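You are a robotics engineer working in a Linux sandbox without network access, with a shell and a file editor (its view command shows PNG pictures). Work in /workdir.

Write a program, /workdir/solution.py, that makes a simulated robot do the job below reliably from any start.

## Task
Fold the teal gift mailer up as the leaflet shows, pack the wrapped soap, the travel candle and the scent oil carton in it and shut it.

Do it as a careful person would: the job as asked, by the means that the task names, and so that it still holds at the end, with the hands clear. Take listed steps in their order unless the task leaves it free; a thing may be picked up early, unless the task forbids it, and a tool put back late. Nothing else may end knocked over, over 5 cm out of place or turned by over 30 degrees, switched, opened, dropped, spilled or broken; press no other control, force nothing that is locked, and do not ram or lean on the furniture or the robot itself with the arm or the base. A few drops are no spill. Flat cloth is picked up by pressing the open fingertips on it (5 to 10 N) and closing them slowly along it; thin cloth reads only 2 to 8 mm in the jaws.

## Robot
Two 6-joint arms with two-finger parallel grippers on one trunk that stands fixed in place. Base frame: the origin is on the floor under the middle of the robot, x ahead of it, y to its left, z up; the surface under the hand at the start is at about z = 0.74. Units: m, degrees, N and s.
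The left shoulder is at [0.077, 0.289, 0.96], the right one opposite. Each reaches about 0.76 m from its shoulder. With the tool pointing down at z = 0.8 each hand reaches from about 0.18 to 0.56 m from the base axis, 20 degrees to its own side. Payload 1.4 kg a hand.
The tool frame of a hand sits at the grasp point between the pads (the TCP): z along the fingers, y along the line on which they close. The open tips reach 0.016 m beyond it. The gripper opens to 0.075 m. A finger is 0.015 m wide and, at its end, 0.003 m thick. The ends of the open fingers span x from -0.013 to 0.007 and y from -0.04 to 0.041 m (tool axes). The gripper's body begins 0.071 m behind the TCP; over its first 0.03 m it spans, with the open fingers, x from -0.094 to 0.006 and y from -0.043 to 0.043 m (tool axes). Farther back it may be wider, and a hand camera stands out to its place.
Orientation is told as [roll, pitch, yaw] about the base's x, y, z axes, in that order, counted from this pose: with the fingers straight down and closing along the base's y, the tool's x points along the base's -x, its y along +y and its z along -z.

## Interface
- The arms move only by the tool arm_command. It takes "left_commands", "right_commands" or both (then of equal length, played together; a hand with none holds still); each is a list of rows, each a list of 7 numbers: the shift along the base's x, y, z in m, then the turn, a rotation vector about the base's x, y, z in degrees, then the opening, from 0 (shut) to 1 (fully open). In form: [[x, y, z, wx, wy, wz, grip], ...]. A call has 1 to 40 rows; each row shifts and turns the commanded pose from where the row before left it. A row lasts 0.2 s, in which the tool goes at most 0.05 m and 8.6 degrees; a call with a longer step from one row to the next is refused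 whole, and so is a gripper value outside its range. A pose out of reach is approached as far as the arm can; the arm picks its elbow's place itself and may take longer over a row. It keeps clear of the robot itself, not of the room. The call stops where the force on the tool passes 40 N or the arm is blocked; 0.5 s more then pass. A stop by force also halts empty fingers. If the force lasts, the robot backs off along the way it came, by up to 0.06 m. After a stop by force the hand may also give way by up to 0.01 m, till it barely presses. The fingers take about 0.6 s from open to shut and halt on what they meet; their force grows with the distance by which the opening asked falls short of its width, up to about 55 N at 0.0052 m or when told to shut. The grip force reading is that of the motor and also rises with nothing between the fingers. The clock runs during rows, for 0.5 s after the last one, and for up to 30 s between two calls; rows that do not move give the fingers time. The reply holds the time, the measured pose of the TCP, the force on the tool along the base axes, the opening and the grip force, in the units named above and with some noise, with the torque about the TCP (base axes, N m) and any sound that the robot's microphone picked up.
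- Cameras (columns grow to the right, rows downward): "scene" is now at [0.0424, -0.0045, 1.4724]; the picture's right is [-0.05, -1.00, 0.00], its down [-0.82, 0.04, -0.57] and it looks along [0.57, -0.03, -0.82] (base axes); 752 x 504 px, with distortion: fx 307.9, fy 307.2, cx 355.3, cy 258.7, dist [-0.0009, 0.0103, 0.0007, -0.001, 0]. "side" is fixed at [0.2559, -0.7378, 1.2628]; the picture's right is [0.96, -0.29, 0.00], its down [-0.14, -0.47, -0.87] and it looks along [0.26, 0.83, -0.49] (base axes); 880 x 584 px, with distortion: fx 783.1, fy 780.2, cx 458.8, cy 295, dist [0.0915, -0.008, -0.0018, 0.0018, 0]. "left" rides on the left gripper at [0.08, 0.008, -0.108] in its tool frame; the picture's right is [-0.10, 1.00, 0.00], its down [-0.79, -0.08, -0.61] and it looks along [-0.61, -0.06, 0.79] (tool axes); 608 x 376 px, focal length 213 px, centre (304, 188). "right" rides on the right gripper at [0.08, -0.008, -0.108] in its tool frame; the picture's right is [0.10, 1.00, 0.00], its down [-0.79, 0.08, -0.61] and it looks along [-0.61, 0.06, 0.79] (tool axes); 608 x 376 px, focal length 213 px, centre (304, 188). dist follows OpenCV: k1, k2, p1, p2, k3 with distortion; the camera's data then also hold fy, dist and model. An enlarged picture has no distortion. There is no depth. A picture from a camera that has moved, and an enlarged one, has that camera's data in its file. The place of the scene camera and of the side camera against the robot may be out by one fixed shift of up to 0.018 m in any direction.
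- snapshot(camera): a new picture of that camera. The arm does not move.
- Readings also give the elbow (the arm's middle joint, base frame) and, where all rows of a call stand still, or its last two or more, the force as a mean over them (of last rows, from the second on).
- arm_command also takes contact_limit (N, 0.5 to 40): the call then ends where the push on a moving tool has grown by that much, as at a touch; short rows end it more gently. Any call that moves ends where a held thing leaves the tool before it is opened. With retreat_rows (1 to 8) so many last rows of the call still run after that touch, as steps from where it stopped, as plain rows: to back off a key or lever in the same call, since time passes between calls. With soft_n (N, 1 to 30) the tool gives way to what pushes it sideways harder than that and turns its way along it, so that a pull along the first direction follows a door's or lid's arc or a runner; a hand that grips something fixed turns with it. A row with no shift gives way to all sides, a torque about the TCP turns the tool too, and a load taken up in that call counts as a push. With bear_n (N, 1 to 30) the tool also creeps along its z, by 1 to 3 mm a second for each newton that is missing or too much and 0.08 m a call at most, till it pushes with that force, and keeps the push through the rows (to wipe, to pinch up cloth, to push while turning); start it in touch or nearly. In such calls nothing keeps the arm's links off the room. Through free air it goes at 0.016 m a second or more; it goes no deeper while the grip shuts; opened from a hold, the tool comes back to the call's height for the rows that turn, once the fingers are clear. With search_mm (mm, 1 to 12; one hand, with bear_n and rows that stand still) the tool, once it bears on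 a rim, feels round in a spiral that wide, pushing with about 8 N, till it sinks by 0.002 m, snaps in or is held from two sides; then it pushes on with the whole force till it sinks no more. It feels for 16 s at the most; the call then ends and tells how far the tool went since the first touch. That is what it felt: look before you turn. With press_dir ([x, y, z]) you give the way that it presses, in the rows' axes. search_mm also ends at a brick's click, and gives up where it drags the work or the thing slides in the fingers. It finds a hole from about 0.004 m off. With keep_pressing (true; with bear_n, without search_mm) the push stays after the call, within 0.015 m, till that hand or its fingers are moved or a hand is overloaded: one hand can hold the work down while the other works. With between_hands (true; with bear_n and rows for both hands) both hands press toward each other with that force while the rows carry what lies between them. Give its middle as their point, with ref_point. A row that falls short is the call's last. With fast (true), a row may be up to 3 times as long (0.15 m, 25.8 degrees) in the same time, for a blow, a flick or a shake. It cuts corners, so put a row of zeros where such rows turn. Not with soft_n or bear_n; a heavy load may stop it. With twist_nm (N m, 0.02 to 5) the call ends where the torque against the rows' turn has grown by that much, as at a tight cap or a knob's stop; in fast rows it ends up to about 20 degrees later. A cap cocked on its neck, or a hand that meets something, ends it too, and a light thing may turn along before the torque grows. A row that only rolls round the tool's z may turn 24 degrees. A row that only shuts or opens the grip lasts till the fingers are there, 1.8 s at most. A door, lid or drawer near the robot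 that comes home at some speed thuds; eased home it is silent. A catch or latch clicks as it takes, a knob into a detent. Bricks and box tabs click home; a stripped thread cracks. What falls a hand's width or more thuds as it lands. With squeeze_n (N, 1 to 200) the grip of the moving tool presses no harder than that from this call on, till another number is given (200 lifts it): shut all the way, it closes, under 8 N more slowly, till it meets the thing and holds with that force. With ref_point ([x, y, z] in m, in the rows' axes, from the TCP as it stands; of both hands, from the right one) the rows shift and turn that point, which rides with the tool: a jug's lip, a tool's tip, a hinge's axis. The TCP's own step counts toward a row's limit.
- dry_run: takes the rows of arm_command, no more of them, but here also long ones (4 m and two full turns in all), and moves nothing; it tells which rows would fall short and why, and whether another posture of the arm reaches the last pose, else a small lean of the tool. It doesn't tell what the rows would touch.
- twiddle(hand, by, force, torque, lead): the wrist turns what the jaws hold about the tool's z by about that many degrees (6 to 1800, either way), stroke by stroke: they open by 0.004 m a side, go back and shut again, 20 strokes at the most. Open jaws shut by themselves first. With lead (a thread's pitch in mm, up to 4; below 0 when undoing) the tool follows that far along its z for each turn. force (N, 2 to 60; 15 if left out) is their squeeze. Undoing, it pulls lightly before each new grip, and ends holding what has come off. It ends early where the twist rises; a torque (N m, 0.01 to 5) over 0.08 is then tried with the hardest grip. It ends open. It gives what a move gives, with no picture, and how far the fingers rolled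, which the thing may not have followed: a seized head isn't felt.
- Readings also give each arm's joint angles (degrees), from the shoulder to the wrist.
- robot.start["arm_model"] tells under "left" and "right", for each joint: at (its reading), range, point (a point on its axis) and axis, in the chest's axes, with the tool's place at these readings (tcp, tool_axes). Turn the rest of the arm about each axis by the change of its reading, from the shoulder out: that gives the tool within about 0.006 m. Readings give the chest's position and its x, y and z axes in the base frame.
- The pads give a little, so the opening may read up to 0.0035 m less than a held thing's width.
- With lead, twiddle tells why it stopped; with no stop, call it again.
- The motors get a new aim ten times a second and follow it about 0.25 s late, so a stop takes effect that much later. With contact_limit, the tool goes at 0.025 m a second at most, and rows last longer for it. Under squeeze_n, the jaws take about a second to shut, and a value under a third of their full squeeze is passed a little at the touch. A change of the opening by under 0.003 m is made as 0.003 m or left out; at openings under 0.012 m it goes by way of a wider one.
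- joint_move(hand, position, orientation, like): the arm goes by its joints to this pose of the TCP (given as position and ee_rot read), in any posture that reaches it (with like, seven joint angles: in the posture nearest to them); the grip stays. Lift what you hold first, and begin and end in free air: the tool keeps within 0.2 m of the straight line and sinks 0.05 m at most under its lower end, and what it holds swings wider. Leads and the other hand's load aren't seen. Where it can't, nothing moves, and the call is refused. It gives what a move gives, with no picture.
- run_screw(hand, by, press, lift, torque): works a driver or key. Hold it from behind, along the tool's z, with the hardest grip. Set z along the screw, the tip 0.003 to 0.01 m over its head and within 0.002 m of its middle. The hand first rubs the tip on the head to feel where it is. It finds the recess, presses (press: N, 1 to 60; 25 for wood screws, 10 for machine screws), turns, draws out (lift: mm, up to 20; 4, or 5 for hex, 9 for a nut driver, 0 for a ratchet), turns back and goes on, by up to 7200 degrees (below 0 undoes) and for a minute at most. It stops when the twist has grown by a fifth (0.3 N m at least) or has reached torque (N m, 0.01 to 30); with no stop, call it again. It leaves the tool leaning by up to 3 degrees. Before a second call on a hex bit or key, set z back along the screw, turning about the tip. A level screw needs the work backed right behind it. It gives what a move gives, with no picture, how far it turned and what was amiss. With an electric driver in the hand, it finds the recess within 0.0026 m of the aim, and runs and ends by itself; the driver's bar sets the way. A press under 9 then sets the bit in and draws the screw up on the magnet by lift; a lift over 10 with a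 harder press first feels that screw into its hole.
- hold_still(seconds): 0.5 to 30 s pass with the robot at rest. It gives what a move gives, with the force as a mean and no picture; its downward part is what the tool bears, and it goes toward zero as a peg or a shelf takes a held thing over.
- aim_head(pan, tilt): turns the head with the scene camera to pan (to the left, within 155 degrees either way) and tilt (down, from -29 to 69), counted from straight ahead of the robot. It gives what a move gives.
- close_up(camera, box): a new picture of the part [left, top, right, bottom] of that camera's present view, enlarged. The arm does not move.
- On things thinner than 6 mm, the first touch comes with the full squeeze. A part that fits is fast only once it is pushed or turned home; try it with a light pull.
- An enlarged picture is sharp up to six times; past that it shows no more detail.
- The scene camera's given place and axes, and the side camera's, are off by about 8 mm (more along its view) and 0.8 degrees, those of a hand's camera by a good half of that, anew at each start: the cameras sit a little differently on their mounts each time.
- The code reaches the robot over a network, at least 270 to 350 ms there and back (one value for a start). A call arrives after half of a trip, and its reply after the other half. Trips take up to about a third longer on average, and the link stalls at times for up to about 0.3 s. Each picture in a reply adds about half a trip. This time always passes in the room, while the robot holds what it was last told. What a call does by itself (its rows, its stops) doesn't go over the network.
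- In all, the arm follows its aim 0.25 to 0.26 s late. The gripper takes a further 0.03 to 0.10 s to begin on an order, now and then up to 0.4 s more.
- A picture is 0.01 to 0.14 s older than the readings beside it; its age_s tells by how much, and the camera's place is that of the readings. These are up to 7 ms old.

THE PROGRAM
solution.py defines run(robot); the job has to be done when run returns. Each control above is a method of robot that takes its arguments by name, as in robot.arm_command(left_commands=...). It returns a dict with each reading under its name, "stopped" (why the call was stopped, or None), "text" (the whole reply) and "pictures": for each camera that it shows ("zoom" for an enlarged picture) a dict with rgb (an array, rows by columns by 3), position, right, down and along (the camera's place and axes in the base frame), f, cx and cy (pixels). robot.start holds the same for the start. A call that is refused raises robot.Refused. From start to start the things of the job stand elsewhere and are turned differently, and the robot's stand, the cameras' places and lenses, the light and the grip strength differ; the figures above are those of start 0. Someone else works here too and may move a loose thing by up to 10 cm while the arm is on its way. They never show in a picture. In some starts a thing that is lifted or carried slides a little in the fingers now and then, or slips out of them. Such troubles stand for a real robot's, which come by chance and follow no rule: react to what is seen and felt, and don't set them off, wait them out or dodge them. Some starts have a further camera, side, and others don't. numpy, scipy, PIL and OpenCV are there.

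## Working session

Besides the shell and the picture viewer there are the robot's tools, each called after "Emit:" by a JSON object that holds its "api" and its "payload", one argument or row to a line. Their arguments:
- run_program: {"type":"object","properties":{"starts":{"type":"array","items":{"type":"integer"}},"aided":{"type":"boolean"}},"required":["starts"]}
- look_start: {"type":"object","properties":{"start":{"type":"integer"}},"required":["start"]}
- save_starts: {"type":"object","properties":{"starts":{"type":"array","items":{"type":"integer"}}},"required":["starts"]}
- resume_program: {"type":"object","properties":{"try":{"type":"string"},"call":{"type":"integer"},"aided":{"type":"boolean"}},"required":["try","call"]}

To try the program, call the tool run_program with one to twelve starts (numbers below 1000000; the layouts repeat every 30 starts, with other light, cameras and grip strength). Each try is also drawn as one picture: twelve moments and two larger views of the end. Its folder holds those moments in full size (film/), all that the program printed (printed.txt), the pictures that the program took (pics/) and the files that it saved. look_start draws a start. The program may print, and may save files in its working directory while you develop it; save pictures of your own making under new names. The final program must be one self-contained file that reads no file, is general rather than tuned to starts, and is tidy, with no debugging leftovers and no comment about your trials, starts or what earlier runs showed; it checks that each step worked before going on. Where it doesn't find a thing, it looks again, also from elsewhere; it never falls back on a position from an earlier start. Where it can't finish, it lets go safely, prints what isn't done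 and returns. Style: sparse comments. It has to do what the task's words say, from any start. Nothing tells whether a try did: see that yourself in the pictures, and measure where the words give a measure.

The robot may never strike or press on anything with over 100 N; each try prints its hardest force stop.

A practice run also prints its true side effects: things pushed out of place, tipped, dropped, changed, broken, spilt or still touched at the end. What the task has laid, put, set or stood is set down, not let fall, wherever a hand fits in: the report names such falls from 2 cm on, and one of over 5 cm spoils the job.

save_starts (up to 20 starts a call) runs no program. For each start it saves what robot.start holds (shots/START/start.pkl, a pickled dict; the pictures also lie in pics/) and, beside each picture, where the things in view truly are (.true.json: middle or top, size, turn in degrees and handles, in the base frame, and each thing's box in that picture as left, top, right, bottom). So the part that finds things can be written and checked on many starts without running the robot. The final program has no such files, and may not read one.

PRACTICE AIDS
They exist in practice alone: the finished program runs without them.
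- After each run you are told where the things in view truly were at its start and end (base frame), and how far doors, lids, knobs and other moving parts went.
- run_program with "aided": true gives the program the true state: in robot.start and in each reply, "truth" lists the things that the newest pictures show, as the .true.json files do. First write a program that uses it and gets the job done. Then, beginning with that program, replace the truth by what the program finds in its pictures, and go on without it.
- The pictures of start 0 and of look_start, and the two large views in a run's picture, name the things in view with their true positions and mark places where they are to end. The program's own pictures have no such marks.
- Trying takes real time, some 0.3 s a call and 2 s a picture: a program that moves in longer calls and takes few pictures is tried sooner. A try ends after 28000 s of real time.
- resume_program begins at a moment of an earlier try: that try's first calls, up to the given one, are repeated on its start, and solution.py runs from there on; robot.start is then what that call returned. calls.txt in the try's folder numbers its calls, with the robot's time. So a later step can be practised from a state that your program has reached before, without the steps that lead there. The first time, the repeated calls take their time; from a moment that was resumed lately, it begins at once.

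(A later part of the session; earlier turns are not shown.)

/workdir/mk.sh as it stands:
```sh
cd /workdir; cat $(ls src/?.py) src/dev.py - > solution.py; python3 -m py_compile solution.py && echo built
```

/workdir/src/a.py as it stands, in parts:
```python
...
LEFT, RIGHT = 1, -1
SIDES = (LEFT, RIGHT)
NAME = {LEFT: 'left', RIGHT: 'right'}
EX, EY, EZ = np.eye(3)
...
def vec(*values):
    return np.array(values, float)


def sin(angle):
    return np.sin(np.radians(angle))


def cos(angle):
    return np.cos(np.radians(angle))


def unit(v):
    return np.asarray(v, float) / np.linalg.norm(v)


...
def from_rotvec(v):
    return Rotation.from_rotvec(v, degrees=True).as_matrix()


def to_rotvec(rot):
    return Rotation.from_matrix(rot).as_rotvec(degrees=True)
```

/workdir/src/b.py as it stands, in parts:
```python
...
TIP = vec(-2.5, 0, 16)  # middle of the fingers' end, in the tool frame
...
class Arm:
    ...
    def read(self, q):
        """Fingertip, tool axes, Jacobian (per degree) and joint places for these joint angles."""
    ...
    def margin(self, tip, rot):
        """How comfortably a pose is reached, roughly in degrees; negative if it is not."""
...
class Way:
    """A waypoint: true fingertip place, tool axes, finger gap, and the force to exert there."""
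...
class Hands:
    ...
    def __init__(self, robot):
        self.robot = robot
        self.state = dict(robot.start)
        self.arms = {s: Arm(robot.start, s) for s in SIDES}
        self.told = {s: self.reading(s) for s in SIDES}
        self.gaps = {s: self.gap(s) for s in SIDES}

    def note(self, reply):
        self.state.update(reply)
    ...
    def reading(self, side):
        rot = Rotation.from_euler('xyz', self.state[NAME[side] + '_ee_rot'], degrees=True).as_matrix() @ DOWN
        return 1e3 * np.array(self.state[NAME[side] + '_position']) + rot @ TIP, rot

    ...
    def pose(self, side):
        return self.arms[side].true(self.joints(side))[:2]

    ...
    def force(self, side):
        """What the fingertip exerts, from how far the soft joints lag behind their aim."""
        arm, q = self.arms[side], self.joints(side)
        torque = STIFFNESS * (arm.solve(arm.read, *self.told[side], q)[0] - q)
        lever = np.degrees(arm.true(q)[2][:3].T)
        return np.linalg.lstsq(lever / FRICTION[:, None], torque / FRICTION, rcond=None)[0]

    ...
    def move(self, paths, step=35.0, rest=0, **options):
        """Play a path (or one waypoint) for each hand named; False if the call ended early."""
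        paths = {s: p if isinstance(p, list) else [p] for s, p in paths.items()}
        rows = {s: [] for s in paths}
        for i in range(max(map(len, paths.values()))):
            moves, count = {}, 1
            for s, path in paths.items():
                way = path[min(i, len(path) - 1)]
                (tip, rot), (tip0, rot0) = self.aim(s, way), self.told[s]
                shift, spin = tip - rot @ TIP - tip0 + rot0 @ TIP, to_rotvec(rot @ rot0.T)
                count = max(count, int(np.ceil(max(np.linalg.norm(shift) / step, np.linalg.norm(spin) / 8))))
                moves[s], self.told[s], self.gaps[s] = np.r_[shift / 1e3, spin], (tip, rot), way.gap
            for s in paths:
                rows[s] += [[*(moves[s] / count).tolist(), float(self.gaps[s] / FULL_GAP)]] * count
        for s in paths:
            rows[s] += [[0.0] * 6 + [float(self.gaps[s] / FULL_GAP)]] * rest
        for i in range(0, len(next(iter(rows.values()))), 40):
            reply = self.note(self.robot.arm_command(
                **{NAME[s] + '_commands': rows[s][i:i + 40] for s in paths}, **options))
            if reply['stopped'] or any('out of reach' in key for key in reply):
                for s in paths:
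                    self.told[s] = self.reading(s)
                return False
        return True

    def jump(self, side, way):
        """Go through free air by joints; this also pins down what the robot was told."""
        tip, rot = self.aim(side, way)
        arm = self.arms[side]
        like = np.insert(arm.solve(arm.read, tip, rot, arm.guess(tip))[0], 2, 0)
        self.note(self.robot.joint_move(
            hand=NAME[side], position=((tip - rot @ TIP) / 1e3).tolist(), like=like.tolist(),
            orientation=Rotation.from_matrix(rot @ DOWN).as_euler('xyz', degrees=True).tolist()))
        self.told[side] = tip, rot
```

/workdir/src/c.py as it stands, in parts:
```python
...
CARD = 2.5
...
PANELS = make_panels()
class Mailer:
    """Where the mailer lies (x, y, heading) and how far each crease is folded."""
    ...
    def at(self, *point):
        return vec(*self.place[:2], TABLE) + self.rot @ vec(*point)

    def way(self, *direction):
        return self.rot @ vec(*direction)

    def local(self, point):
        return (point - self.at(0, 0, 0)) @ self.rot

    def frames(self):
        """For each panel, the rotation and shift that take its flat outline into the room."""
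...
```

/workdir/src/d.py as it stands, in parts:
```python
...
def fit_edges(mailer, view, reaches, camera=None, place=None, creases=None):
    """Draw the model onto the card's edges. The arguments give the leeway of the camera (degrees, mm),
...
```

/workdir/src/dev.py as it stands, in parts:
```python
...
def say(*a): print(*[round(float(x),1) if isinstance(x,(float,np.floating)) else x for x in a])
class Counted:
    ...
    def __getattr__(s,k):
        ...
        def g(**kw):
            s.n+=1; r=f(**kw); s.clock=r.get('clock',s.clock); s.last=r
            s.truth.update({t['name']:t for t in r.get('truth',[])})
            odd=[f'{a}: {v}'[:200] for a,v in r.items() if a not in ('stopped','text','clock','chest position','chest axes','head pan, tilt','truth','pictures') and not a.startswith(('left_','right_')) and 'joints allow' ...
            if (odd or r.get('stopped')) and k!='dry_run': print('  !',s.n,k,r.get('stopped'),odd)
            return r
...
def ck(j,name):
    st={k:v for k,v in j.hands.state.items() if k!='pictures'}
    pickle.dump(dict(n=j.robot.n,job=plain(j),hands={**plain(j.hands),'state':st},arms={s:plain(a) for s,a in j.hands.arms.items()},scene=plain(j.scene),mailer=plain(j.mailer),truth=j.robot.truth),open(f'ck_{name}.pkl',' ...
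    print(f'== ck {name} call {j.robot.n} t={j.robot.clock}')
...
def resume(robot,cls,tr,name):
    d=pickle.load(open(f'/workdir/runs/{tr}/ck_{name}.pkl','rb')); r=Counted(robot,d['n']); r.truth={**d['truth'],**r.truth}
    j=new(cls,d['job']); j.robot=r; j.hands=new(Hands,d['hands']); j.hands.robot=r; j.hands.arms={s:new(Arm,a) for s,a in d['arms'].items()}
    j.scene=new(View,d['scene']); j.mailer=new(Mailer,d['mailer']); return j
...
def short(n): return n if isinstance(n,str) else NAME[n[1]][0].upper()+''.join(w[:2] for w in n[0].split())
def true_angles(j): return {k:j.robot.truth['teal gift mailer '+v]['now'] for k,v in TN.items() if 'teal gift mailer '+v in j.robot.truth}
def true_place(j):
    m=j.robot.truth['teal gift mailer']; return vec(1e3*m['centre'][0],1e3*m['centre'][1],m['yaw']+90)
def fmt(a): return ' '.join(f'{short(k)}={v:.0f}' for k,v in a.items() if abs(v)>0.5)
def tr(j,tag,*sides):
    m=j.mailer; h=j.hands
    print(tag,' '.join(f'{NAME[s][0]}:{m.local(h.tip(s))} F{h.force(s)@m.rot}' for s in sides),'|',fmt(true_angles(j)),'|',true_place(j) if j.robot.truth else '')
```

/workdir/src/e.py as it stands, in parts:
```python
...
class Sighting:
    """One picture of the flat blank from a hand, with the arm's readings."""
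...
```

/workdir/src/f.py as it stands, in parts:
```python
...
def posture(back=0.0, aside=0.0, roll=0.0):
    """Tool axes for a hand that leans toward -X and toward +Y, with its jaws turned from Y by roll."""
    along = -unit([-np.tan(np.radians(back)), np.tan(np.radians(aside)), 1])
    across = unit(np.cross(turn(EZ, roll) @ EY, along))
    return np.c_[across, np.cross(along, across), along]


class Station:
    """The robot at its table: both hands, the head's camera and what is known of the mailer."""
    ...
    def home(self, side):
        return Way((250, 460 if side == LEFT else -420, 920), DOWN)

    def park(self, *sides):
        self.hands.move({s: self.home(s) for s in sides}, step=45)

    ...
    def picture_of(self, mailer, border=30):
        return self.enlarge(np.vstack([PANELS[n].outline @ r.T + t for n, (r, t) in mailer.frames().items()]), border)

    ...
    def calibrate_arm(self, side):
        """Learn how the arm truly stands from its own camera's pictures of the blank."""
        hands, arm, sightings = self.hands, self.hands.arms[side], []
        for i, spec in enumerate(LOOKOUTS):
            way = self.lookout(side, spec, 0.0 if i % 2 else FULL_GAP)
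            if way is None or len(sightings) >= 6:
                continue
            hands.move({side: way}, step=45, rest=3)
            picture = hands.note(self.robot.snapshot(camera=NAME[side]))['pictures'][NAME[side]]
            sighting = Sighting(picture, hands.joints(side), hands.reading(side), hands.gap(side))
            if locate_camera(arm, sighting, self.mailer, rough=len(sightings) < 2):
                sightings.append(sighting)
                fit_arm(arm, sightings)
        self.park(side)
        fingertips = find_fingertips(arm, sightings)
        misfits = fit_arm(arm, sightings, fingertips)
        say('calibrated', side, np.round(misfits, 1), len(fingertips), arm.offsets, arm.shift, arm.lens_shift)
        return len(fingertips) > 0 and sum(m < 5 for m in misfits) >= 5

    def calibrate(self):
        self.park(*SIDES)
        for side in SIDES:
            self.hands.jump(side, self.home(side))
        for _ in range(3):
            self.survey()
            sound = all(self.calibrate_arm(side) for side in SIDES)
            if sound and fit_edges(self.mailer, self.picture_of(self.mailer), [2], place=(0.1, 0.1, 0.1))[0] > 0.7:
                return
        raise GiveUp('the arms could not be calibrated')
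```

Emit:
{"api": "run_program", "payload": {
  "starts": [0,6],
  "aided": true
}}

```text
start 0: the program ran to its end; ended at 172 s after 77 calls; force stops 0; side effects: none; picture: runs/018_start0/film.png
truly, at the start (base frame, m): teal gift mailer middle [0.413, 0.13, 0.741], turned -81.0 degrees; wrapped soap middle [0.474, -0.154, 0.759], turned 101.0 degrees; teal gift mailer inside top [0.417, 0.131, 0.743], turned -81.0 degrees; travel candle middle [0.385, -0.163, 0.761], turned 98.0 degrees; scent oil carton middle [0.302, -0.182, 0.761], turned 93.0 degrees; teal gift mailer front wall middle [0.332, 0.117, 0.741], turned to 0.0 degrees (shut 90.0, open 0.0); teal gift mailer left front ear middle [0.316, 0.23, 0.741], turned to -0.0 degrees (shut 90.0, open 0.0); teal gift mailer right front ear middle [0.351, 0.005, 0.741], turned to -0.0 degrees (shut 90.0, open 0.0); teal gift mailer left outer wall middle [0.394, 0.249, 0.741], turned to -0.0 degrees (shut 90.0, open 0.0); teal gift mailer right outer wall middle [0.431, 0.01, 0.741], turned to -0.0 degrees (shut 90.0, open 0.0); teal gift mailer left wall top middle [0.389, 0.28, 0.741], turned to 0.0 degrees (shut 90.0, open 0.0); gift goods board middle [0.385, -0.167, 0.744], turned 98.0 degrees; teal gift mailer back wall middle [0.493, 0.143, 0.741], turned to -0.0 degrees (shut 90.0, open 0.0); teal gift mailer right wall top middle [0.436, -0.02, 0.741], turned to 0.0 degrees (shut 90.0, open 0.0); teal gift mailer left inner wall middle [0.385, 0.31, 0.741], turned to 0.0 degrees (shut 90.0, open 0.0); teal gift mailer left back ear middle [0.474, 0.254, 0.741], turned to 0.0 degrees (shut 90.0, open 0.0)
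truly, at the end (base frame, m): teal gift mailer middle [0.412, 0.13, 0.742], turned -81.0 degrees; wrapped soap middle [0.474, -0.154, 0.759], turned 101.0 degrees; teal gift mailer inside top [0.416, 0.13, 0.743], turned -81.0 degrees; travel candle middle [0.385, -0.163, 0.761], turned 98.0 degrees; scent oil carton middle [0.302, -0.182, 0.761], turned 93.0 degrees; teal gift mailer left inner wall middle [0.384, 0.31, 0.742], turned to -0.0 degrees (shut 90.0, open 0.0); teal gift mailer left wall top middle [0.389, 0.28, 0.742], turned to -0.0 degrees (shut 90.0, open 0.0); teal gift mailer left front ear middle [0.316, 0.23, 0.742], turned to 0.0 degrees (shut 90.0, open 0.0); teal gift mailer left outer wall middle [0.394, 0.249, 0.742], turned to 0.0 degrees (shut 90.0, open 0.0); teal gift mailer left back ear middle [0.474, 0.254, 0.742], turned to 0.0 degrees (shut 90.0, open 0.0); gift goods board middle [0.385, -0.167, 0.744], turned 98.0 degrees; teal gift mailer front wall middle [0.332, 0.117, 0.742], turned to 0.0 degrees (shut 90.0, open 0.0); teal gift mailer left lid wing middle [0.557, 0.256, 0.742], turned to 0.0 degrees (shut 90.0, open 0.0); teal gift mailer back wall middle [0.493, 0.142, 0.741], turned to -0.0 degrees (shut 90.0, open 0.0)
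truly, parts that move: teal gift mailer front wall turns from 90 (shut) to 0 (open) degrees: 0 at the start, 0 to 0 on the way, 0 at the end; teal gift mailer left front ear turns from 90 (shut) to 0 (open) degrees: -0 at the start, -0 to -0 on the way, 0 at the end; teal gift mailer right front ear turns from 90 (shut) to 0 (open) degrees: -0 at the start, -0 to -0 on the way, 0 at the end; teal gift mailer left outer wall turns from 90 (shut) to 0 (open) degrees: -0 at the start, -0 to -0 on the way, 0 at the end; teal gift mailer right outer wall turns from 90 (shut) to 0 (open) degrees: -0 at the start, -0 to -0 on the way, 0 at the end; teal gift mailer left wall top turns from 90 (shut) to 0 (open) degrees: 0 at the start, 0 to 0 on the way, -0 at the end; teal gift mailer back wall turns from 90 (shut) to 0 (open) degrees: -0 at the start, -0 to -0 on the way, -0 at the end; teal gift mailer right wall top turns from 90 (shut) to 0 (open) degrees: 0 at the start, 0 to 0 on the way, -0 at the end
  ! 5 snapshot None ['taken: ']
  ! 6 close_up None ['3.69 times; it has an f, cx and cy of its own: ']
  ! 8 snapshot None ['taken: ']
  ! 10 snapshot None ['taken: ']
  ! 12 snapshot None ['taken: ']
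  ! 14 snapshot None ['taken: ']
  ! 16 snapshot None ['taken: ']
  ! 18 snapshot None ['taken: ']
calibrated 1 [3.  1.  1.  1.  0.6 3.5] 3 [-0.7  0.1 -0.5  4.5  0.2 -1.3] [23.1 17.4 -4. ] [-6.2  7.4  6.1]
  ! 21 snapshot None ['taken: ']
  ! 23 snapshot None ['taken: ']
  ! 25 snapshot None ['taken: ']
  ! 27 snapshot None ['taken: ']
  ! 29 snapshot None ['taken: ']
  ! 31 snapshot None ['taken: ']
calibrated -1 [1.3 0.9 2.  1.  4.  1.9] 3 [-0.   0.2 -0.  -0.3 -2.   0.1] [13.8 13.4 -0.7] [ 3.3 -1.2 -3.2]
  ! 33 close_up None ['3.66 times; it has an f, cx and cy of its own: ']
62.89915680885315 [422.4 150.6   9.5] [413. 130.   9.]
== ck cal call 33 t=68.0
1 0 0 0 free err [1.5 0.4 1.9] tip [ 0.2  2.2 -0.5] F [-0.1 -0.2 -4.9] down in tool [ -0.  -0. 100.]
1 25 0 0 free err [ 3.  -0.  -0.2] tip [0.7 0.2 2.6] F [ 1.  -0.  -7.4] down in tool [42.  0. 91.]
1 -15 15 0 free err [-0.4 -0.1 -0.1] tip [1.1 1.4 0.4] F [-0.2 -0.4 -5.3] down in tool [-25.  24.  94.]
1 40 0 0 free err [ 1.6 -0.7  0.1] tip [0.9 0.1 3.9] F [ 2.1  0.2 -8.8] down in tool [65.  1. 76.]
1 0 30 0 free err [0.1 0.6 0.1] tip [-0.6  2.7 -0.4] F [ 0.3 -1.  -5.8] down in tool [-0. 49. 87.]
1 10 45 0 free err [ 1.4 -0.  -1. ] tip [-0.2  1.2  0.7] F [ 0.6 -1.3 -6.4] down in tool [17. 69. 70.]
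1 25 25 -90 free err [ 2.2 -0.2 -0.4] tip [0.5 0.9 2.2] F [ 2.3 -0.8 -8.8] down in tool [ 42. -35.  84.]
1 20 40 -90 free err [ 2.7 -0.2  0.2] tip [ 1.6 -0.1  3.7] F [ 2.7 -2.  -9.8] down in tool [ 65. -20.  73.]
-1 0 0 0 margin -3.3059180915380124
-1 25 0 0 free err [-1.7  2.1  3.3] tip [-3.4  0.4  3.6] F [ 1.1  0.6 -7. ] down in tool [42.  0. 91.]
-1 -15 15 0 margin -5.768556996781899
-1 40 0 0 free err [-1.4  3.5  4.3] tip [-3.2  0.7  5.2] F [ 2.6  1.2 -8.2] down in tool [64.  0. 77.]
-1 0 30 0 free err [-0.8  3.2  3.8] tip [-3.6 -0.9 -0.1] F [ 0.3  0.2 -4.5] down in tool [ -1. -49.  87.]
-1 10 45 0 free err [0.1 4.5 5.6] tip [-3.8  0.9  1.2] F [ 0.4 -0.2 -4.8] down in tool [ 16. -69.  71.]
-1 25 25 -90 free err [-0.1  2.3  5.3] tip [-4.  -2.4  3.2] F [ 2.3  1.9 -8.6] down in tool [42. 34. 84.]
-1 20 40 -90 free err [-0.2  3.8  5. ] tip [-3.8  1.   4.9] F [ 1.5  1.8 -7.9] down in tool [65. 20. 74.]

start 6: the program ran to its end; ended at 106 s after 53 calls; force stops 0; side effects: none; picture: runs/018_start6/film.png
truly, at the start (base frame, m): teal gift mailer middle [0.383, 0.332, 0.741], turned -63.0 degrees; wrapped soap middle [0.345, -0.182, 0.759], turned -21.0 degrees; teal gift mailer inside top [0.387, 0.334, 0.743], turned -63.0 degrees; travel candle middle [0.384, -0.101, 0.761], turned -24.0 degrees; scent oil carton middle [0.412, -0.02, 0.761], turned -29.0 degrees; teal gift mailer front wall middle [0.311, 0.295, 0.741], turned to 0.0 degrees (shut 90.0, open 0.0); teal gift mailer right front ear middle [0.363, 0.194, 0.741], turned to -0.0 degrees (shut 90.0, open 0.0); teal gift mailer right outer wall middle [0.438, 0.224, 0.741], turned to -0.0 degrees (shut 90.0, open 0.0); teal gift mailer right wall top middle [0.452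, 0.197, 0.741], turned to 0.0 degrees (shut 90.0, open 0.0); teal gift mailer back wall middle [0.456, 0.369, 0.741], turned to -0.0 degrees (shut 90.0, open 0.0); teal gift mailer left front ear middle [0.261, 0.397, 0.741], turned to -0.0 degrees (shut 90.0, open 0.0); teal gift mailer right back ear middle [0.506, 0.267, 0.741], turned to 0.0 degrees (shut 90.0, open 0.0); teal gift mailer right inner wall middle [0.466, 0.17, 0.741], turned to 0.0 degrees (shut 90.0, open 0.0); teal gift mailer left outer wall middle [0.329, 0.44, 0.741], turned to -0.0 degrees (shut 90.0, open 0.0); teal gift mailer left wall top middle [0.315, 0.467, 0.741], turned to 0.0 degrees (shut 90.0, open 0.0); teal gift mailer left back ear middle [0.404, 0.469, 0.741], turned to 0.0 degrees (shut 90.0, open 0.0)
truly, at the end (base frame, m): teal gift mailer middle [0.383, 0.332, 0.742], turned -63.0 degrees; wrapped soap middle [0.345, -0.182, 0.759], turned -21.0 degrees; teal gift mailer inside top [0.387, 0.334, 0.743], turned -63.0 degrees; travel candle middle [0.384, -0.101, 0.761], turned -24.0 degrees; scent oil carton middle [0.412, -0.02, 0.761], turned -29.0 degrees; teal gift mailer left front ear middle [0.261, 0.397, 0.742], turned to 0.0 degrees (shut 90.0, open 0.0); teal gift mailer left wall top middle [0.315, 0.468, 0.742], turned to -0.0 degrees (shut 90.0, open 0.0); teal gift mailer left outer wall middle [0.329, 0.44, 0.742], turned to 0.0 degrees (shut 90.0, open 0.0); teal gift mailer left inner wall middle [0.301, 0.495, 0.742], turned to -0.0 degrees (shut 90.0, open 0.0); teal gift mailer left back ear middle [0.404, 0.47, 0.742], turned to 0.0 degrees (shut 90.0, open 0.0); teal gift mailer front wall middle [0.311, 0.295, 0.742], turned to 0.0 degrees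 (shut 90.0, open 0.0); teal gift mailer back wall middle [0.456, 0.369, 0.741], turned to -0.0 degrees (shut 90.0, open 0.0); teal gift mailer left lid wing middle [0.482, 0.496, 0.742], turned to 0.0 degrees (shut 90.0, open 0.0); teal gift mailer right front ear middle [0.363, 0.195, 0.742], turned to 0.0 degrees (shut 90.0, open 0.0); teal gift mailer lid middle [0.527, 0.405, 0.741], turned to 0.0 degrees (shut 90.0, open 0.0); teal gift mailer right outer wall middle [0.438, 0.224, 0.742], turned to 0.0 degrees (shut 90.0, open 0.0)
truly, parts that move: teal gift mailer front wall turns from 90 (shut) to 0 (open) degrees: 0 at the start, 0 to 0 on the way, 0 at the end; teal gift mailer right front ear turns from 90 (shut) to 0 (open) degrees: -0 at the start, -0 to -0 on the way, 0 at the end; teal gift mailer right outer wall turns from 90 (shut) to 0 (open) degrees: -0 at the start, -0 to -0 on the way, 0 at the end; teal gift mailer right wall top turns from 90 (shut) to 0 (open) degrees: 0 at the start, 0 to 0 on the way, 0 at the end; teal gift mailer back wall turns from 90 (shut) to 0 (open) degrees: -0 at the start, -0 to -0 on the way, -0 at the end; teal gift mailer left front ear turns from 90 (shut) to 0 (open) degrees: -0 at the start, -0 to -0 on the way, 0 at the end; teal gift mailer right back ear turns from 90 (shut) to 0 (open) degrees: 0 at the start, 0 to 0 on the way, 0 at the end; teal gift mailer right inner wall turns from 90 (shut) to 0 (open) degrees: 0 at the start, 0 to 0 on the way, 0 at the end
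  ! 5 snapshot None ['taken: ']
  ! 6 close_up None ['2.54 times; it has an f, cx and cy of its own: ']
  ! 8 snapshot None ['taken: ']
  ! 10 snapshot None ['taken: ']
  ! 12 snapshot None ['taken: ']
  ! 14 snapshot None ['taken: ']
  ! 16 snapshot None ['taken: ']
  ! 18 snapshot None ['taken: ']
calibrated 1 [1.7 1.7 2.3 1.  2.1 2.3] 3 [-1.9 -0.2 -0.1 -1.2 -5.4 -2.2] [-16.8  21.3   0.8] [-1.3  2.8  2.4]
  ! 21 snapshot None ['taken: ']
  ! 23 snapshot None ['taken: ']
  ! 25 snapshot None ['taken: ']
  ! 27 snapshot None ['taken: ']
  ! 29 snapshot None ['taken: ']
  ! 31 snapshot None ['taken: ']
calibrated -1 [2.2 6.3 1.1 1.4 2.4 0.9] 3 [-0.1  0.3  0.4  3.5  2.1  3.8] [ 2.9 16.8 -1.3] [ 2.7 -0.3  0.7]
  ! 33 close_up None ['2.54 times; it has an f, cx and cy of its own: ']
62.02319860458374 [372.4 349.9  26.9] [383. 332.  27.]
== ck cal call 33 t=63.9
1 0 0 0 free err [1.6 0.2 0.5] tip [0.7 0.4 0.4] F [-0.1 -0.  -5.2] down in tool [  0.   0. 100.]
1 25 0 0 free err [ 1.5  0.2 -0.4] tip [ 0.4 -0.7  3.7] F [  2.1   0.9 -10.7] down in tool [42.  0. 91.]
1 -15 15 0 free err [ 0.2 -1.4 -0.4] tip [ 1.5 -0.4  1.7] F [-0.1 -0.1 -5.5] down in tool [-26.  24.  94.]
1 40 0 0 margin 0.6427894299094419
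1 0 30 0 free err [ 2.3  0.1 -0.3] tip [0.2 0.7 0.7] F [ 0.1 -0.3 -5.2] down in tool [-0. 49. 87.]
1 10 45 0 margin 0.613931284740346
1 25 25 -90 free err [ 1.5  1.2 -0.9] tip [0.8 0.3 4. ] F [  4.    0.3 -12.6] down in tool [ 43. -36.  83.]
1 20 40 -90 free err [ 0.2 -1.9  0.9] tip [-0.3 -1.9  5.4] F [  4.1  -0.9 -12.2] down in tool [ 66. -19.  73.]
-1 0 0 0 margin -29.729771626258817
-1 25 0 0 margin -14.037769299411087
-1 -15 15 0 margin -31.625570945733052
-1 40 0 0 margin -4.807235650484563
-1 0 30 0 margin -17.880005713427845
-1 10 45 0 margin -8.92207231140506
-1 25 25 -90 margin -2.890667949334966
-1 20 40 -90 margin -9.090657864986634
```

```bash
cd /workdir; python3 - <<'E'
s=open('src/b.py').read()
a=s.index("    def jump(self"); 
s=s[:a]+'''    def trim(self, side):
        """With the hand at rest in free air, correct the record of what it was told."""
        (tip, rot), (told_tip, told_rot) = self.reading(side), self.told[side]
        self.trims[side] += 1
        share = max(1 / self.trims[side], 0.1)
        self.told[side] = (told_tip + share * (tip - told_tip),
                           from_rotvec(share * to_rotvec(rot @ told_rot.T)) @ told_rot)


'''
s=s.replace("        self.gaps = {s: self.gap(s) for s in SIDES}\n","        self.gaps = {s: self.gap(s) for s in SIDES}\n        self.trims = {s: 1 for s in SIDES}\n")
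s=s.replace("                    self.told[s] = self.reading(s)\n","                    self.told[s], self.trims[s] = self.reading(s), 0\n")
open('src/b.py','w').write(s)
s=open('src/f.py').read()
s=s.replace('''        for side in SIDES:
            self.hands.jump(side, self.home(side))
''','')
s=s.replace("            sighting = Sighting(","            hands.trim(side)\n            sighting = Sighting(")
open('src/f.py','w').write(s)
s=open('src/dev.py').read()
s=s.replace("and k!='dry_run'","and k not in('dry_run','snapshot','close_up')")
open('src/dev.py','w').write(s)
E
cat > src/g.py <<'E'
# ---------------------------------------------------------------- handling the card


def jut(rot, direction):
    """How far the end of a finger stands out from its middle in a direction."""
    x, y, z = direction @ rot
    return max(6.2 * x, -4.5 * x) + 1.3 * (1 - z)


class Folder(Station):
    def look(self):
        fit = fit_edges(self.mailer, self.picture_of(self.mailer), [16, 10, 6, 4, 2], place=(10, 10, 4))
        say('look', self.mailer.place, *fit)

    def pressing(self, point, rot, force):
        return Way(point + jut(rot, -EZ) * EZ, rot, 0, force)

    def press(self, spots, force):
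        """Set fingertips on the card and bear down: spots gives a point and tool axes for each hand."""
        self.hands.move({s: [self.pressing(p + 30 * EZ, rot, 0 * EZ), self.pressing(p + 5 * EZ, rot, 0 * EZ)]
                         for s, (p, rot) in spots.items()})
        self.hands.move({s: [self.pressing(p, rot, -3 * EZ), self.pressing(p, rot, -force * EZ)]
                         for s, (p, rot) in spots.items()}, step=8)

    def lift_off(self, *sides, height=30):
        poses = {s: self.hands.pose(s) for s in sides}
        self.hands.move({s: [Way(tip, rot, self.hands.gaps[s]), Way(tip + height * EZ, rot, self.hands.gaps[s])]
                         for s, (tip, rot) in poses.items()})

    def drag(self, goal, spots, force=6):
        """Slide the mailer to a place, with a fingertip of each hand on it."""
        start = self.mailer.place
        self.press({s: (self.mailer.at(*p), rot) for s, (p, rot) in spots.items()}, force)
        paths = {s: [] for s in spots}
        count = int(max(np.linalg.norm((goal - start) * [1, 1, 3]) / 15, 2))
        for share in np.linspace(0, 1, count + 1):
            here, ahead = Mailer(start + share * (goal - start)), Mailer(start + (share + 0.01) * (goal - start))
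            for s, (p, rot) in spots.items():
                push = 0.42 * force * unit(ahead.at(*p) - here.at(*p))
                paths[s].append(self.pressing(here.at(*p), rot, push - force * EZ))
        self.hands.move(paths, step=15)
        self.lift_off(*spots)
        self.mailer.place = np.array(goal, float)


E
sh mk.sh <<'E'
def run(robot):
    j=Folder(Counted(robot)); j.calibrate(); ck(j,'cal'); h=j.hands; m=j.mailer
    tr(j,'before'); print(m.place)
    j.drag(vec(400,200,5),{LEFT:((0,120,CARD),posture(10,10)),RIGHT:((0,-180,CARD),posture(20,-25))})
    j.park(*SIDES); j.look(); tr(j,'after')
    j.press({RIGHT:(m.at(15,-45,CARD),m.rot@posture(20,-35,90))},18); tr(j,'hold',RIGHT); j.look(); ck(j,'held')
    for (b,a,r,gap,F,st) in ((25,0,-90,0,3,4),(25,12,-100,0,3,4),(25,12,-80,0,3,4),(25,12,-100,60,3,4),(25,12,-80,60,3,4),(12,12,-80,60,3,4),(35,12,-80,60,3,4),(25,12,-80,60,3,12)):
        R=m.rot@posture(b,a,r); low=np.sign(-R[2,1])*R[:,1]*(gap/2+1)*(gap>0)
        W=lambda x,z,f:Way(m.at(x,45,z)+jut(R,-EZ)*EZ-low,R,gap,m.way(*f))
        print('---',b,a,r,gap,F,st,'margin',h.arms[LEFT].margin(W(-115,0,(0,0,0)).tip,R))
        h.move({LEFT:[W(-118,25,(0,0,0)),W(-118,4,(0,0,0))]},rest=2)
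        h.move({LEFT:[W(-118,0,(0,0,-1.5)),W(-110,0,(F,0,-1)),W(-110,0,(F,0,-.3))]},step=5,rest=1); print(m.local(h.tip(LEFT)+low)-jut(R,-EZ)*EZ,end=' '); tr(j,'edge',LEFT)
        h.move({LEFT:W(-110,7,(F,0,1.5))},step=st); print(m.local(h.tip(LEFT)+low)-jut(R,-EZ)*EZ,end=' '); tr(j,'up',LEFT)
        h.move({LEFT:W(-120,25,(0,0,0))})
        if abs(true_angles(j)['front'])>2: break
E
```

```text
built
```

Emit:
{"api": "run_program", "payload": {
  "starts": [0],
  "aided": true
}}

```text
start 0: the program ran to its end; ended at 153 s after 72 calls; force stops 0; side effects: gift mailer is still touched; picture: runs/019_start0/film.png
truly, at the start (base frame, m): teal gift mailer middle [0.413, 0.13, 0.741], turned -81.0 degrees; wrapped soap middle [0.474, -0.154, 0.759], turned 101.0 degrees; teal gift mailer inside top [0.417, 0.131, 0.743], turned -81.0 degrees; travel candle middle [0.385, -0.163, 0.761], turned 98.0 degrees; scent oil carton middle [0.302, -0.182, 0.761], turned 93.0 degrees; teal gift mailer front wall middle [0.332, 0.117, 0.741], turned to 0.0 degrees (shut 90.0, open 0.0); teal gift mailer left front ear middle [0.316, 0.23, 0.741], turned to -0.0 degrees (shut 90.0, open 0.0); teal gift mailer right front ear middle [0.351, 0.005, 0.741], turned to -0.0 degrees (shut 90.0, open 0.0); teal gift mailer left outer wall middle [0.394, 0.249, 0.741], turned to -0.0 degrees (shut 90.0, open 0.0); teal gift mailer right outer wall middle [0.431, 0.01, 0.741], turned to -0.0 degrees (shut 90.0, open 0.0); teal gift mailer left wall top middle [0.389, 0.28, 0.741], turned to 0.0 degrees (shut 90.0, open 0.0); gift goods board middle [0.385, -0.167, 0.744], turned 98.0 degrees; teal gift mailer back wall middle [0.493, 0.143, 0.741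], turned to -0.0 degrees (shut 90.0, open 0.0); teal gift mailer right wall top middle [0.436, -0.02, 0.741], turned to 0.0 degrees (shut 90.0, open 0.0); teal gift mailer left inner wall middle [0.385, 0.31, 0.741], turned to 0.0 degrees (shut 90.0, open 0.0); teal gift mailer left back ear middle [0.474, 0.254, 0.741], turned to 0.0 degrees (shut 90.0, open 0.0)
truly, at the end (base frame, m): teal gift mailer middle [0.399, 0.169, 0.741], turned -84.0 degrees; wrapped soap middle [0.474, -0.154, 0.759], turned 101.0 degrees; teal gift mailer inside top [0.403, 0.169, 0.743], turned -84.0 degrees; travel candle middle [0.385, -0.163, 0.761], turned 98.0 degrees; scent oil carton middle [0.302, -0.182, 0.761], turned 93.0 degrees; teal gift mailer right outer wall middle [0.412, 0.048, 0.742], turned to 0.0 degrees (shut 90.0, open 0.0); teal gift mailer left front ear middle [0.308, 0.273, 0.742], turned to 0.0 degrees (shut 90.0, open 0.0); teal gift mailer front wall middle [0.318, 0.16, 0.741], turned to 0.0 degrees (shut 90.0, open 0.0); teal gift mailer right back ear middle [0.491, 0.064, 0.742], turned to 0.0 degrees (shut 90.0, open 0.0); teal gift mailer right wall top middle [0.415, 0.018, 0.742], turned to -0.1 degrees (shut 90.0, open 0.0); teal gift mailer back wall middle [0.481, 0.177, 0.742], turned to 0.0 degrees (shut 90.0, open 0.0); teal gift mailer right front ear middle [0.331, 0.047, 0.742], turned to 0.0 degrees (shut 90.0, open 0.0); teal gift mailer right inner wall middle [0.418, -0.013, 0.742], turned to 0.1 degrees (shut 90.0, open 0.0); teal gift mailer left outer wall middle [0.387, 0.289, 0.742], turned to 0.0 degrees (shut 90.0, open 0.0); teal gift mailer left wall top middle [0.384, 0.32, 0.742], turned to 0.1 degrees (shut 90.0,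 open 0.0); teal gift mailer right lid wing middle [0.571, 0.084, 0.742], turned to 0.0 degrees (shut 90.0, open 0.0)
truly, parts that move: teal gift mailer front wall turns from 90 (shut) to 0 (open) degrees: 0 at the start, 0 to 0.1 on the way, 0 at the end; teal gift mailer left front ear turns from 90 (shut) to 0 (open) degrees: -0 at the start, -0 to -0 on the way, 0 at the end; teal gift mailer right front ear turns from 90 (shut) to 0 (open) degrees: -0 at the start, -0 to -0 on the way, 0 at the end; teal gift mailer left outer wall turns from 90 (shut) to 0 (open) degrees: -0 at the start, -0 to -0 on the way, 0 at the end; teal gift mailer right outer wall turns from 90 (shut) to 0 (open) degrees: -0 at the start, -0 to -0 on the way, 0 at the end; teal gift mailer left wall top turns from 90 (shut) to 0 (open) degrees: 0 at the start, 0 to 0.1 on the way, 0.1 at the end; teal gift mailer back wall turns from 90 (shut) to 0 (open) degrees: -0 at the start, -0 to -0 on the way, 0 at the end; teal gift mailer right wall top turns from 90 (shut) to 0 (open) degrees: 0 at the start, -0.1 to 0 on the way, -0.1 at the end
calibrated 1 [3.  1.2 0.8 1.3 0.8 3.2] 3 [-0.8  0.  -0.4  4.5  0.2 -1.4] [23.1 16.7 -4. ] [-6.3  7.6  5.9]
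calibrated -1 [1.2 0.7 1.9 0.9 3.6 1.7] 3 [-0.   0.3 -0.  -0.4 -2.   0.2] [13.8 13.   0. ] [ 3.  -1.5 -3.1]
== ck cal call 31 t=65.0
before  |  | [413. 130.   9.]
[422.4 150.7   9.6]
look [408.2 189.2   6.6] 1.0 326
after  |  | [399. 169.   6.]
hold r:[  6.9 -51.5   2.3] F[  1.1   1.4 -19.7] |  | [399. 169.   6.]
look [408.2 189.3   6.6] 0.8 265
== ck held call 40 t=88.7
--- 25 0 -90 0 3 4 margin -0.7685860426106217
[-105.6   41.2    3.6] edge l:[-105.6   41.2    3.7] F[ 4.7  0.4 -4.6] |  | [399. 169.   6.]
[-94.6  37.3  15.2] up l:[-94.6  37.3  15.3] F[0.4 0.  0.1] |  | [399. 169.   6.]
--- 25 12 -100 0 3 4 margin 0.08391098860460033
[-117.9   47.2    0.7] edge l:[-117.9   47.2    1.6] F[ 15.7  -0.8 -22.4] |  | [399. 169.   6.]
[-90.5  34.4  20. ] up l:[-90.5  34.4  20.9] F[ 2.2 -0.2 -2.5] |  | [399. 169.   6.]
--- 25 12 -80 0 3 4 margin 3.637997994597157
[-117.8   48.6    1.2] edge l:[-117.8   48.6    3. ] F[ 13.8  -1.3 -22.2] |  | [399. 169.   6.]
[-89.3  35.1  19.1] up l:[-89.3  35.1  20.9] F[ 1.2 -0.1 -0.7] |  | [399. 169.   6.]
--- 25 12 -100 60 3 4 margin 8.03510023218982
[-108.6   44.7    1.8] edge l:[-80.9  41.6  16.3] F[ 5.2 -0.5 -4. ] |  | [399. 169.   6.]
[-90.3  35.9  19.6] up l:[-62.6  32.8  34.1] F[0.6 0.  0.9] |  | [399. 169.   6.]
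--- 25 12 -80 60 3 4 margin 12.859964714425843
[-94.3  38.7   9.1] edge l:[-66.5  46.9  22.2] F[ 2.6 -0.3 -2.9] |  | [399. 169.   6.]
[-85.2  35.6  21.3] up l:[-57.5  43.8  34.4] F[-0.   0.   0.9] |  | [399. 169.   6.]
--- 12 12 -80 60 3 4 margin 23.864262461665703
[-107.7   46.6    1.9] edge l:[-77.8  53.1   8.4] F[ 3.3 -0.8 -3.2] |  | [399. 169.   6.]
[-107.9   48.3    6. ] up l:[-78.   54.8  12.5] F[ 2.  -0.9  3.6] |  | [399. 169.   6.]
--- 35 12 -80 60 3 4 margin 3.683422957105847
[-116.2   47.9    1. ] edge l:[-91.1  57.5  18.7] F[ 17.3  -1.  -20.3] |  | [399. 169.   6.]
[-90.9  35.1  21.5] up l:[-65.8  44.7  39.2] F[ 2.1 -0.3 -1. ] |  | [399. 169.   6.]
--- 25 12 -80 60 3 12 margin 12.859964714425843
[-105.2   42.1    3.9] edge l:[-77.5  50.3  17. ] F[ 5.4 -0.4 -5.7] |  | [399. 169.   6.]
[-88.8  36.6  19.9] up l:[-61.1  44.8  33. ] F[ 2.5 -0.4 -2.4] |  | [399. 169.   6.]
```

```bash
cd /workdir
cat >> src/dev.py <<'E'
from scipy.spatial import cKDTree
def hand_cloud(gap):
    P=[]
    for s in np.r_[0:30:3,30:82:5]:
        x0=np.interp(s,[0,47,70],[-8,-48,-94]); y1=np.interp(s,[0,26,69],[2.2,7,24.5])
        for x in np.linspace(x0,6.5,max(3,int((6.5-x0)/5))):
            for y in (0,y1): P+=[(x,gap/2+y,16-s),(x,-gap/2-y,16-s)]
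    for s in (81,98,115):
        for x in np.linspace(-97,7,12):
            for y in np.linspace(-43,43,10): P.append((x,y,16-s))
    for s in range(115,270,12):
        for a in range(0,360,20): P.append((-44+(30 if s<210 else 42)*cos(a),(30 if s<210 else 42)*sin(a),16-s))
    for k in np.linspace(0,1,8): P+=[(7+70*k,y,16-112-25*k) for y in(-10,10)]
    for x in (72,92,112):
        for y in(-24,0,24):
            for s in(120,140,160): P.append((x,y,16-s))
    return np.array(P)-TIP
def cloud(w): return hand_cloud(w.gap)@w.rot.T+w.tip
def hand_gap(a,b): return cKDTree(cloud(a)).query(cloud(b))[0].min()
def panel_gaps(w,m,below=8,smin=0):
    C=cloud(w); C=C[-(C-w.tip)@w.rot[:,2]>=smin]; out={}
    for n,(R,t) in m.frames().items():
        p=PANELS[n]; L=(C-t)@R; d=np.hypot(np.maximum((L[:,:2]@p.normals.T-p.limits).max(1),0),np.maximum(abs(L[:,2]-CARD/2)-CARD/2,0))
        if d.min()<below: out[short(n)]=(round(float(d.min()),1),int(-(C[d.argmin()]-w.tip)@w.rot[:,2]))
    return out
def now(j,s): return Way(*j.hands.pose(s),j.hands.gap(s))
def tr(j,tag,*sides,off=0):
    m=j.mailer; h=j.hands; hg=hand_gap(now(j,LEFT),now(j,RIGHT))
    print(tag,' '.join(f'{NAME[s][0]}:{m.local(h.tip(s)+off)} F{h.force(s)@m.rot}' for s in sides),'|',fmt(true_angles(j)),'|',true_place(j) if j.robot.truth else '',f'HANDS {hg:.0f}' if hg<25 else '')
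E
sh mk.sh <<'E'
def run(robot):
    j=resume(robot,Folder,'019_start0','held'); h=j.hands; m=j.mailer
    j.lift_off(RIGHT); j.press({RIGHT:(m.at(20,-10,CARD),m.rot@posture(15,-35,90))},24); tr(j,'hold',RIGHT)
    for (b,a,r,gap,F,st) in ((10,0,-90,0,4,2),(10,15,-100,0,4,2),(10,15,-80,0,4,2),(20,15,-80,0,4,2),(10,15,-80,40,4,2),(20,15,-80,40,4,2),(10,15,-80,0,6,2),(0,15,-80,0,4,2)):
        R=m.rot@posture(b,a,r); low=np.sign(-R[2,1])*R[:,1]*(gap/2+1)*(gap>0)
        X=-108.7-jut(R,m.way(1,0,0))
        W=lambda x,z,f:Way(m.at(X+x,35,z)+jut(R,-EZ)*EZ-low,R,gap,m.way(*f)); off=low-jut(R,-EZ)*EZ-m.way(X,0,0)
        print('---',b,a,r,gap,F,st,'margin',round(h.arms[LEFT].margin(W(0,0,(0,0,0)).tip,R)),X)
        h.move({LEFT:[W(-2,25,(0,0,0)),W(-2,4,(0,0,0))]},rest=2); e=m.local(h.tip(LEFT)+off)[0]+2
        h.move({LEFT:W(-2-e,0,(0,0,-3))},step=3,rest=1); tr(j,'land',LEFT,off=off)
        h.move({LEFT:W(-1,0,(F,0,-4))},step=3,rest=1); tr(j,'push',LEFT,off=off)
        h.move({LEFT:W(0,0,(F,0,0))},step=st,rest=1); tr(j,'unload',LEFT,off=off)
        h.move({LEFT:W(0,2,(F,0,1))},step=st); tr(j,'up2',LEFT,off=off)
        h.move({LEFT:W(0,6,(F,0,2))},step=st); tr(j,'up6',LEFT,off=off)
        h.move({LEFT:W(-12,25,(0,0,0))})
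E
```

```text
built
```

Emit:
{"api": "resume_program", "payload": {
  "try": "019_start0",
  "call": 40,
  "aided": true
}}

```text
start 0: the program ran to its end; ended at 214 s after 59 calls; force stops 1, the hardest at 40 N; side effects: gift mailer is still touched; picture: runs/020_start0/film.png
truly, at the start (base frame, m): teal gift mailer middle [0.413, 0.13, 0.741], turned -81.0 degrees; wrapped soap middle [0.474, -0.154, 0.759], turned 101.0 degrees; teal gift mailer inside top [0.417, 0.131, 0.743], turned -81.0 degrees; travel candle middle [0.385, -0.163, 0.761], turned 98.0 degrees; scent oil carton middle [0.302, -0.182, 0.761], turned 93.0 degrees; teal gift mailer front wall middle [0.332, 0.117, 0.741], turned to 0.0 degrees (shut 90.0, open 0.0); teal gift mailer left front ear middle [0.316, 0.23, 0.741], turned to -0.0 degrees (shut 90.0, open 0.0); teal gift mailer right front ear middle [0.351, 0.005, 0.741], turned to -0.0 degrees (shut 90.0, open 0.0); teal gift mailer left outer wall middle [0.394, 0.249, 0.741], turned to -0.0 degrees (shut 90.0, open 0.0); teal gift mailer right outer wall middle [0.431, 0.01, 0.741], turned to -0.0 degrees (shut 90.0, open 0.0); teal gift mailer left wall top middle [0.389, 0.28, 0.741], turned to 0.0 degrees (shut 90.0, open 0.0); gift goods board middle [0.385, -0.167, 0.744], turned 98.0 degrees; teal gift mailer back wall middle [0.493, 0.143, 0.741], turned to -0.0 degrees (shut 90.0, open 0.0); teal gift mailer right wall top middle [0.436, -0.02, 0.741], turned to 0.0 degrees (shut 90.0, open 0.0); teal gift mailer left inner wall middle [0.385, 0.31, 0.741], turned to 0.0 degrees (shut 90.0, open 0.0); teal gift mailer left back ear middle [0.474, 0.254, 0.741], turned to 0.0 degrees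 (shut 90.0, open 0.0)
truly, at the end (base frame, m): teal gift mailer middle [0.411, 0.17, 0.741], turned -87.0 degrees; wrapped soap middle [0.474, -0.154, 0.759], turned 101.0 degrees; teal gift mailer inside top [0.415, 0.17, 0.743], turned -87.0 degrees; travel candle middle [0.385, -0.163, 0.761], turned 98.0 degrees; scent oil carton middle [0.302, -0.182, 0.761], turned 93.0 degrees; teal gift mailer front wall middle [0.33, 0.166, 0.741], turned to 0.0 degrees (shut 90.0, open 0.0); teal gift mailer back wall middle [0.493, 0.174, 0.741], turned to -0.0 degrees (shut 90.0, open 0.0); teal gift mailer right outer wall middle [0.417, 0.049, 0.742], turned to 0.0 degrees (shut 90.0, open 0.0); teal gift mailer left front ear middle [0.326, 0.279, 0.742], turned to 0.0 degrees (shut 90.0, open 0.0); teal gift mailer right back ear middle [0.496, 0.06, 0.742], turned to 0.0 degrees (shut 90.0, open 0.0); teal gift mailer right front ear middle [0.336, 0.053, 0.742], turned to 0.0 degrees (shut 90.0, open 0.0); teal gift mailer right wall top middle [0.418, 0.018, 0.742], turned to -0.1 degrees (shut 90.0, open 0.0); teal gift mailer left outer wall middle [0.405, 0.291, 0.742], turned to 0.0 degrees (shut 90.0, open 0.0); teal gift mailer right inner wall middle [0.42, -0.012, 0.742], turned to 0.0 degrees (shut 90.0, open 0.0); teal gift mailer left back ear middle [0.486, 0.287, 0.742], turned to 0.0 degrees (shut 90.0, open 0.0); teal gift mailer lid middle [0.572, 0.177, 0.741], turned to 0.0 degrees (shut 90.0, open 0.0)
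truly, parts that move: teal gift mailer front wall turns from 90 (shut) to 0 (open) degrees: 0 at the start, 0 to 0 on the way, 0 at the end; teal gift mailer left front ear turns from 90 (shut) to 0 (open) degrees: -0 at the start, -0 to -0 on the way, 0 at the end; teal gift mailer right front ear turns from 90 (shut) to 0 (open) degrees: -0 at the start, -0 to -0 on the way, 0 at the end; teal gift mailer left outer wall turns from 90 (shut) to 0 (open) degrees: -0 at the start, -0 to -0 on the way, 0 at the end; teal gift mailer right outer wall turns from 90 (shut) to 0 (open) degrees: -0 at the start, -0 to -0 on the way, 0 at the end; teal gift mailer left wall top turns from 90 (shut) to 0 (open) degrees: 0 at the start, 0 to 0.1 on the way, 0.1 at the end; teal gift mailer back wall turns from 90 (shut) to 0 (open) degrees: -0 at the start, -0 to -0 on the way, -0 at the end; teal gift mailer right wall top turns from 90 (shut) to 0 (open) degrees: 0 at the start, -0.1 to 0 on the way, -0.1 at the end
ar: 1, the hardest at 40 N']
  ! 80 arm_command None ['stops so far: 1, the hardest at 40 N']
land l:[-6.7 38.3 -0.1] F[  4.2  -0.9 -11.6] |  | [407. 170.   4.] HANDS 17
  ! 81 arm_command None ['stops so far: 1, the hardest at 40 N']
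push l:[-4.6 39.9  0.5] F[ 6.9 -0.8 -9.9] |  | [407. 170.   4.] HANDS 16
  ! 82 arm_command None ['stops so far: 1, the hardest at 40 N']
unload l:[24.1 29.1 12.2] F[1.  0.2 0.2] |  | [407. 170.   4.] HANDS 1
  ! 83 arm_command None ['stops so far: 1, the hardest at 40 N']
up2 l:[25.  28.9 14.2] F[0.1 0.4 2.6] |  | [407. 170.   4.] HANDS 2
  ! 84 arm_command None ['stops so far: 1, the hardest at 40 N']
up6 l:[25.2 28.7 18.4] F[-0.   0.3  3.3] |  | [407. 170.   4.] HANDS 2
  ! 85 arm_command None ['stops so far: 1, the hardest at 40 N']
--- 10 15 -80 0 6 2 margin 21 -110.53131604371313
  ! 86 arm_command None ['stops so far: 1, the hardest at 40 N']
  ! 87 arm_command None ['stops so far: 1, the hardest at 40 N']
land l:[-6.6 38.7  0.2] F[ 2.  -0.6 -8.1] |  | [407. 170.   4.] 
  ! 88 arm_command None ['stops so far: 1, the hardest at 40 N']
push l:[33.5 27.8 11. ] F[ 1.2 -0.1 -1.4] |  | [407. 170.   4.] HANDS 4
  ! 89 arm_command None ['stops so far: 1, the hardest at 40 N']
unload l:[43.9 22.7 16.4] F[ 1.  -0.1 -0.3] |  | [407. 170.   4.] HANDS 3
  ! 90 arm_command None ['stops so far: 1, the hardest at 40 N']
up2 l:[45.7 21.5 20.1] F[ 1.2 -0.3 -0.9] |  | [407. 170.   4.] HANDS 2
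  ! 91 arm_command None ['stops so far: 1, the hardest at 40 N']
up6 l:[47.9 20.7 25.4] F[ 0.9 -0.1  0. ] |  | [407. 170.   4.] HANDS 2
  ! 92 arm_command None ['stops so far: 1, the hardest at 40 N']
--- 0 15 -80 0 4 2 margin 29 -110.75555413071844
  ! 93 arm_command None ['stops so far: 1, the hardest at 40 N']
  ! 94 arm_command None ['stops so far: 1, the hardest at 40 N']
land l:[-5.  39.  -0.1] F[ 0.6 -0.4 -4.5] |  | [407. 170.   4.] HANDS 7
  ! 95 arm_command None ['stops so far: 1, the hardest at 40 N']
push l:[12.8 34.6  1.6] F[ 2.6 -0.4 -3.7] |  | [409. 170.   3.] HANDS 2
  ! 96 arm_command None ['stops so far: 1, the hardest at 40 N']
unload l:[28.9 28.3  5.5] F[ 1.1 -0.2 -0.4] |  | [411. 170.   3.] HANDS 2
  ! 97 arm_command None ['stops so far: 1, the hardest at 40 N']
up2 l:[29.7 27.8  7.7] F[ 0.8 -0.   0.8] |  | [411. 170.   3.] HANDS 2
  ! 98 arm_command None ['stops so far: 1, the hardest at 40 N']
up6 l:[30.2 27.2 13.4] F[ 1.1 -0.2 -0.3] |  | [411. 170.   3.] HANDS 2
  ! 99 arm_command None ['stops so far: 1, the hardest at 40 N']
```

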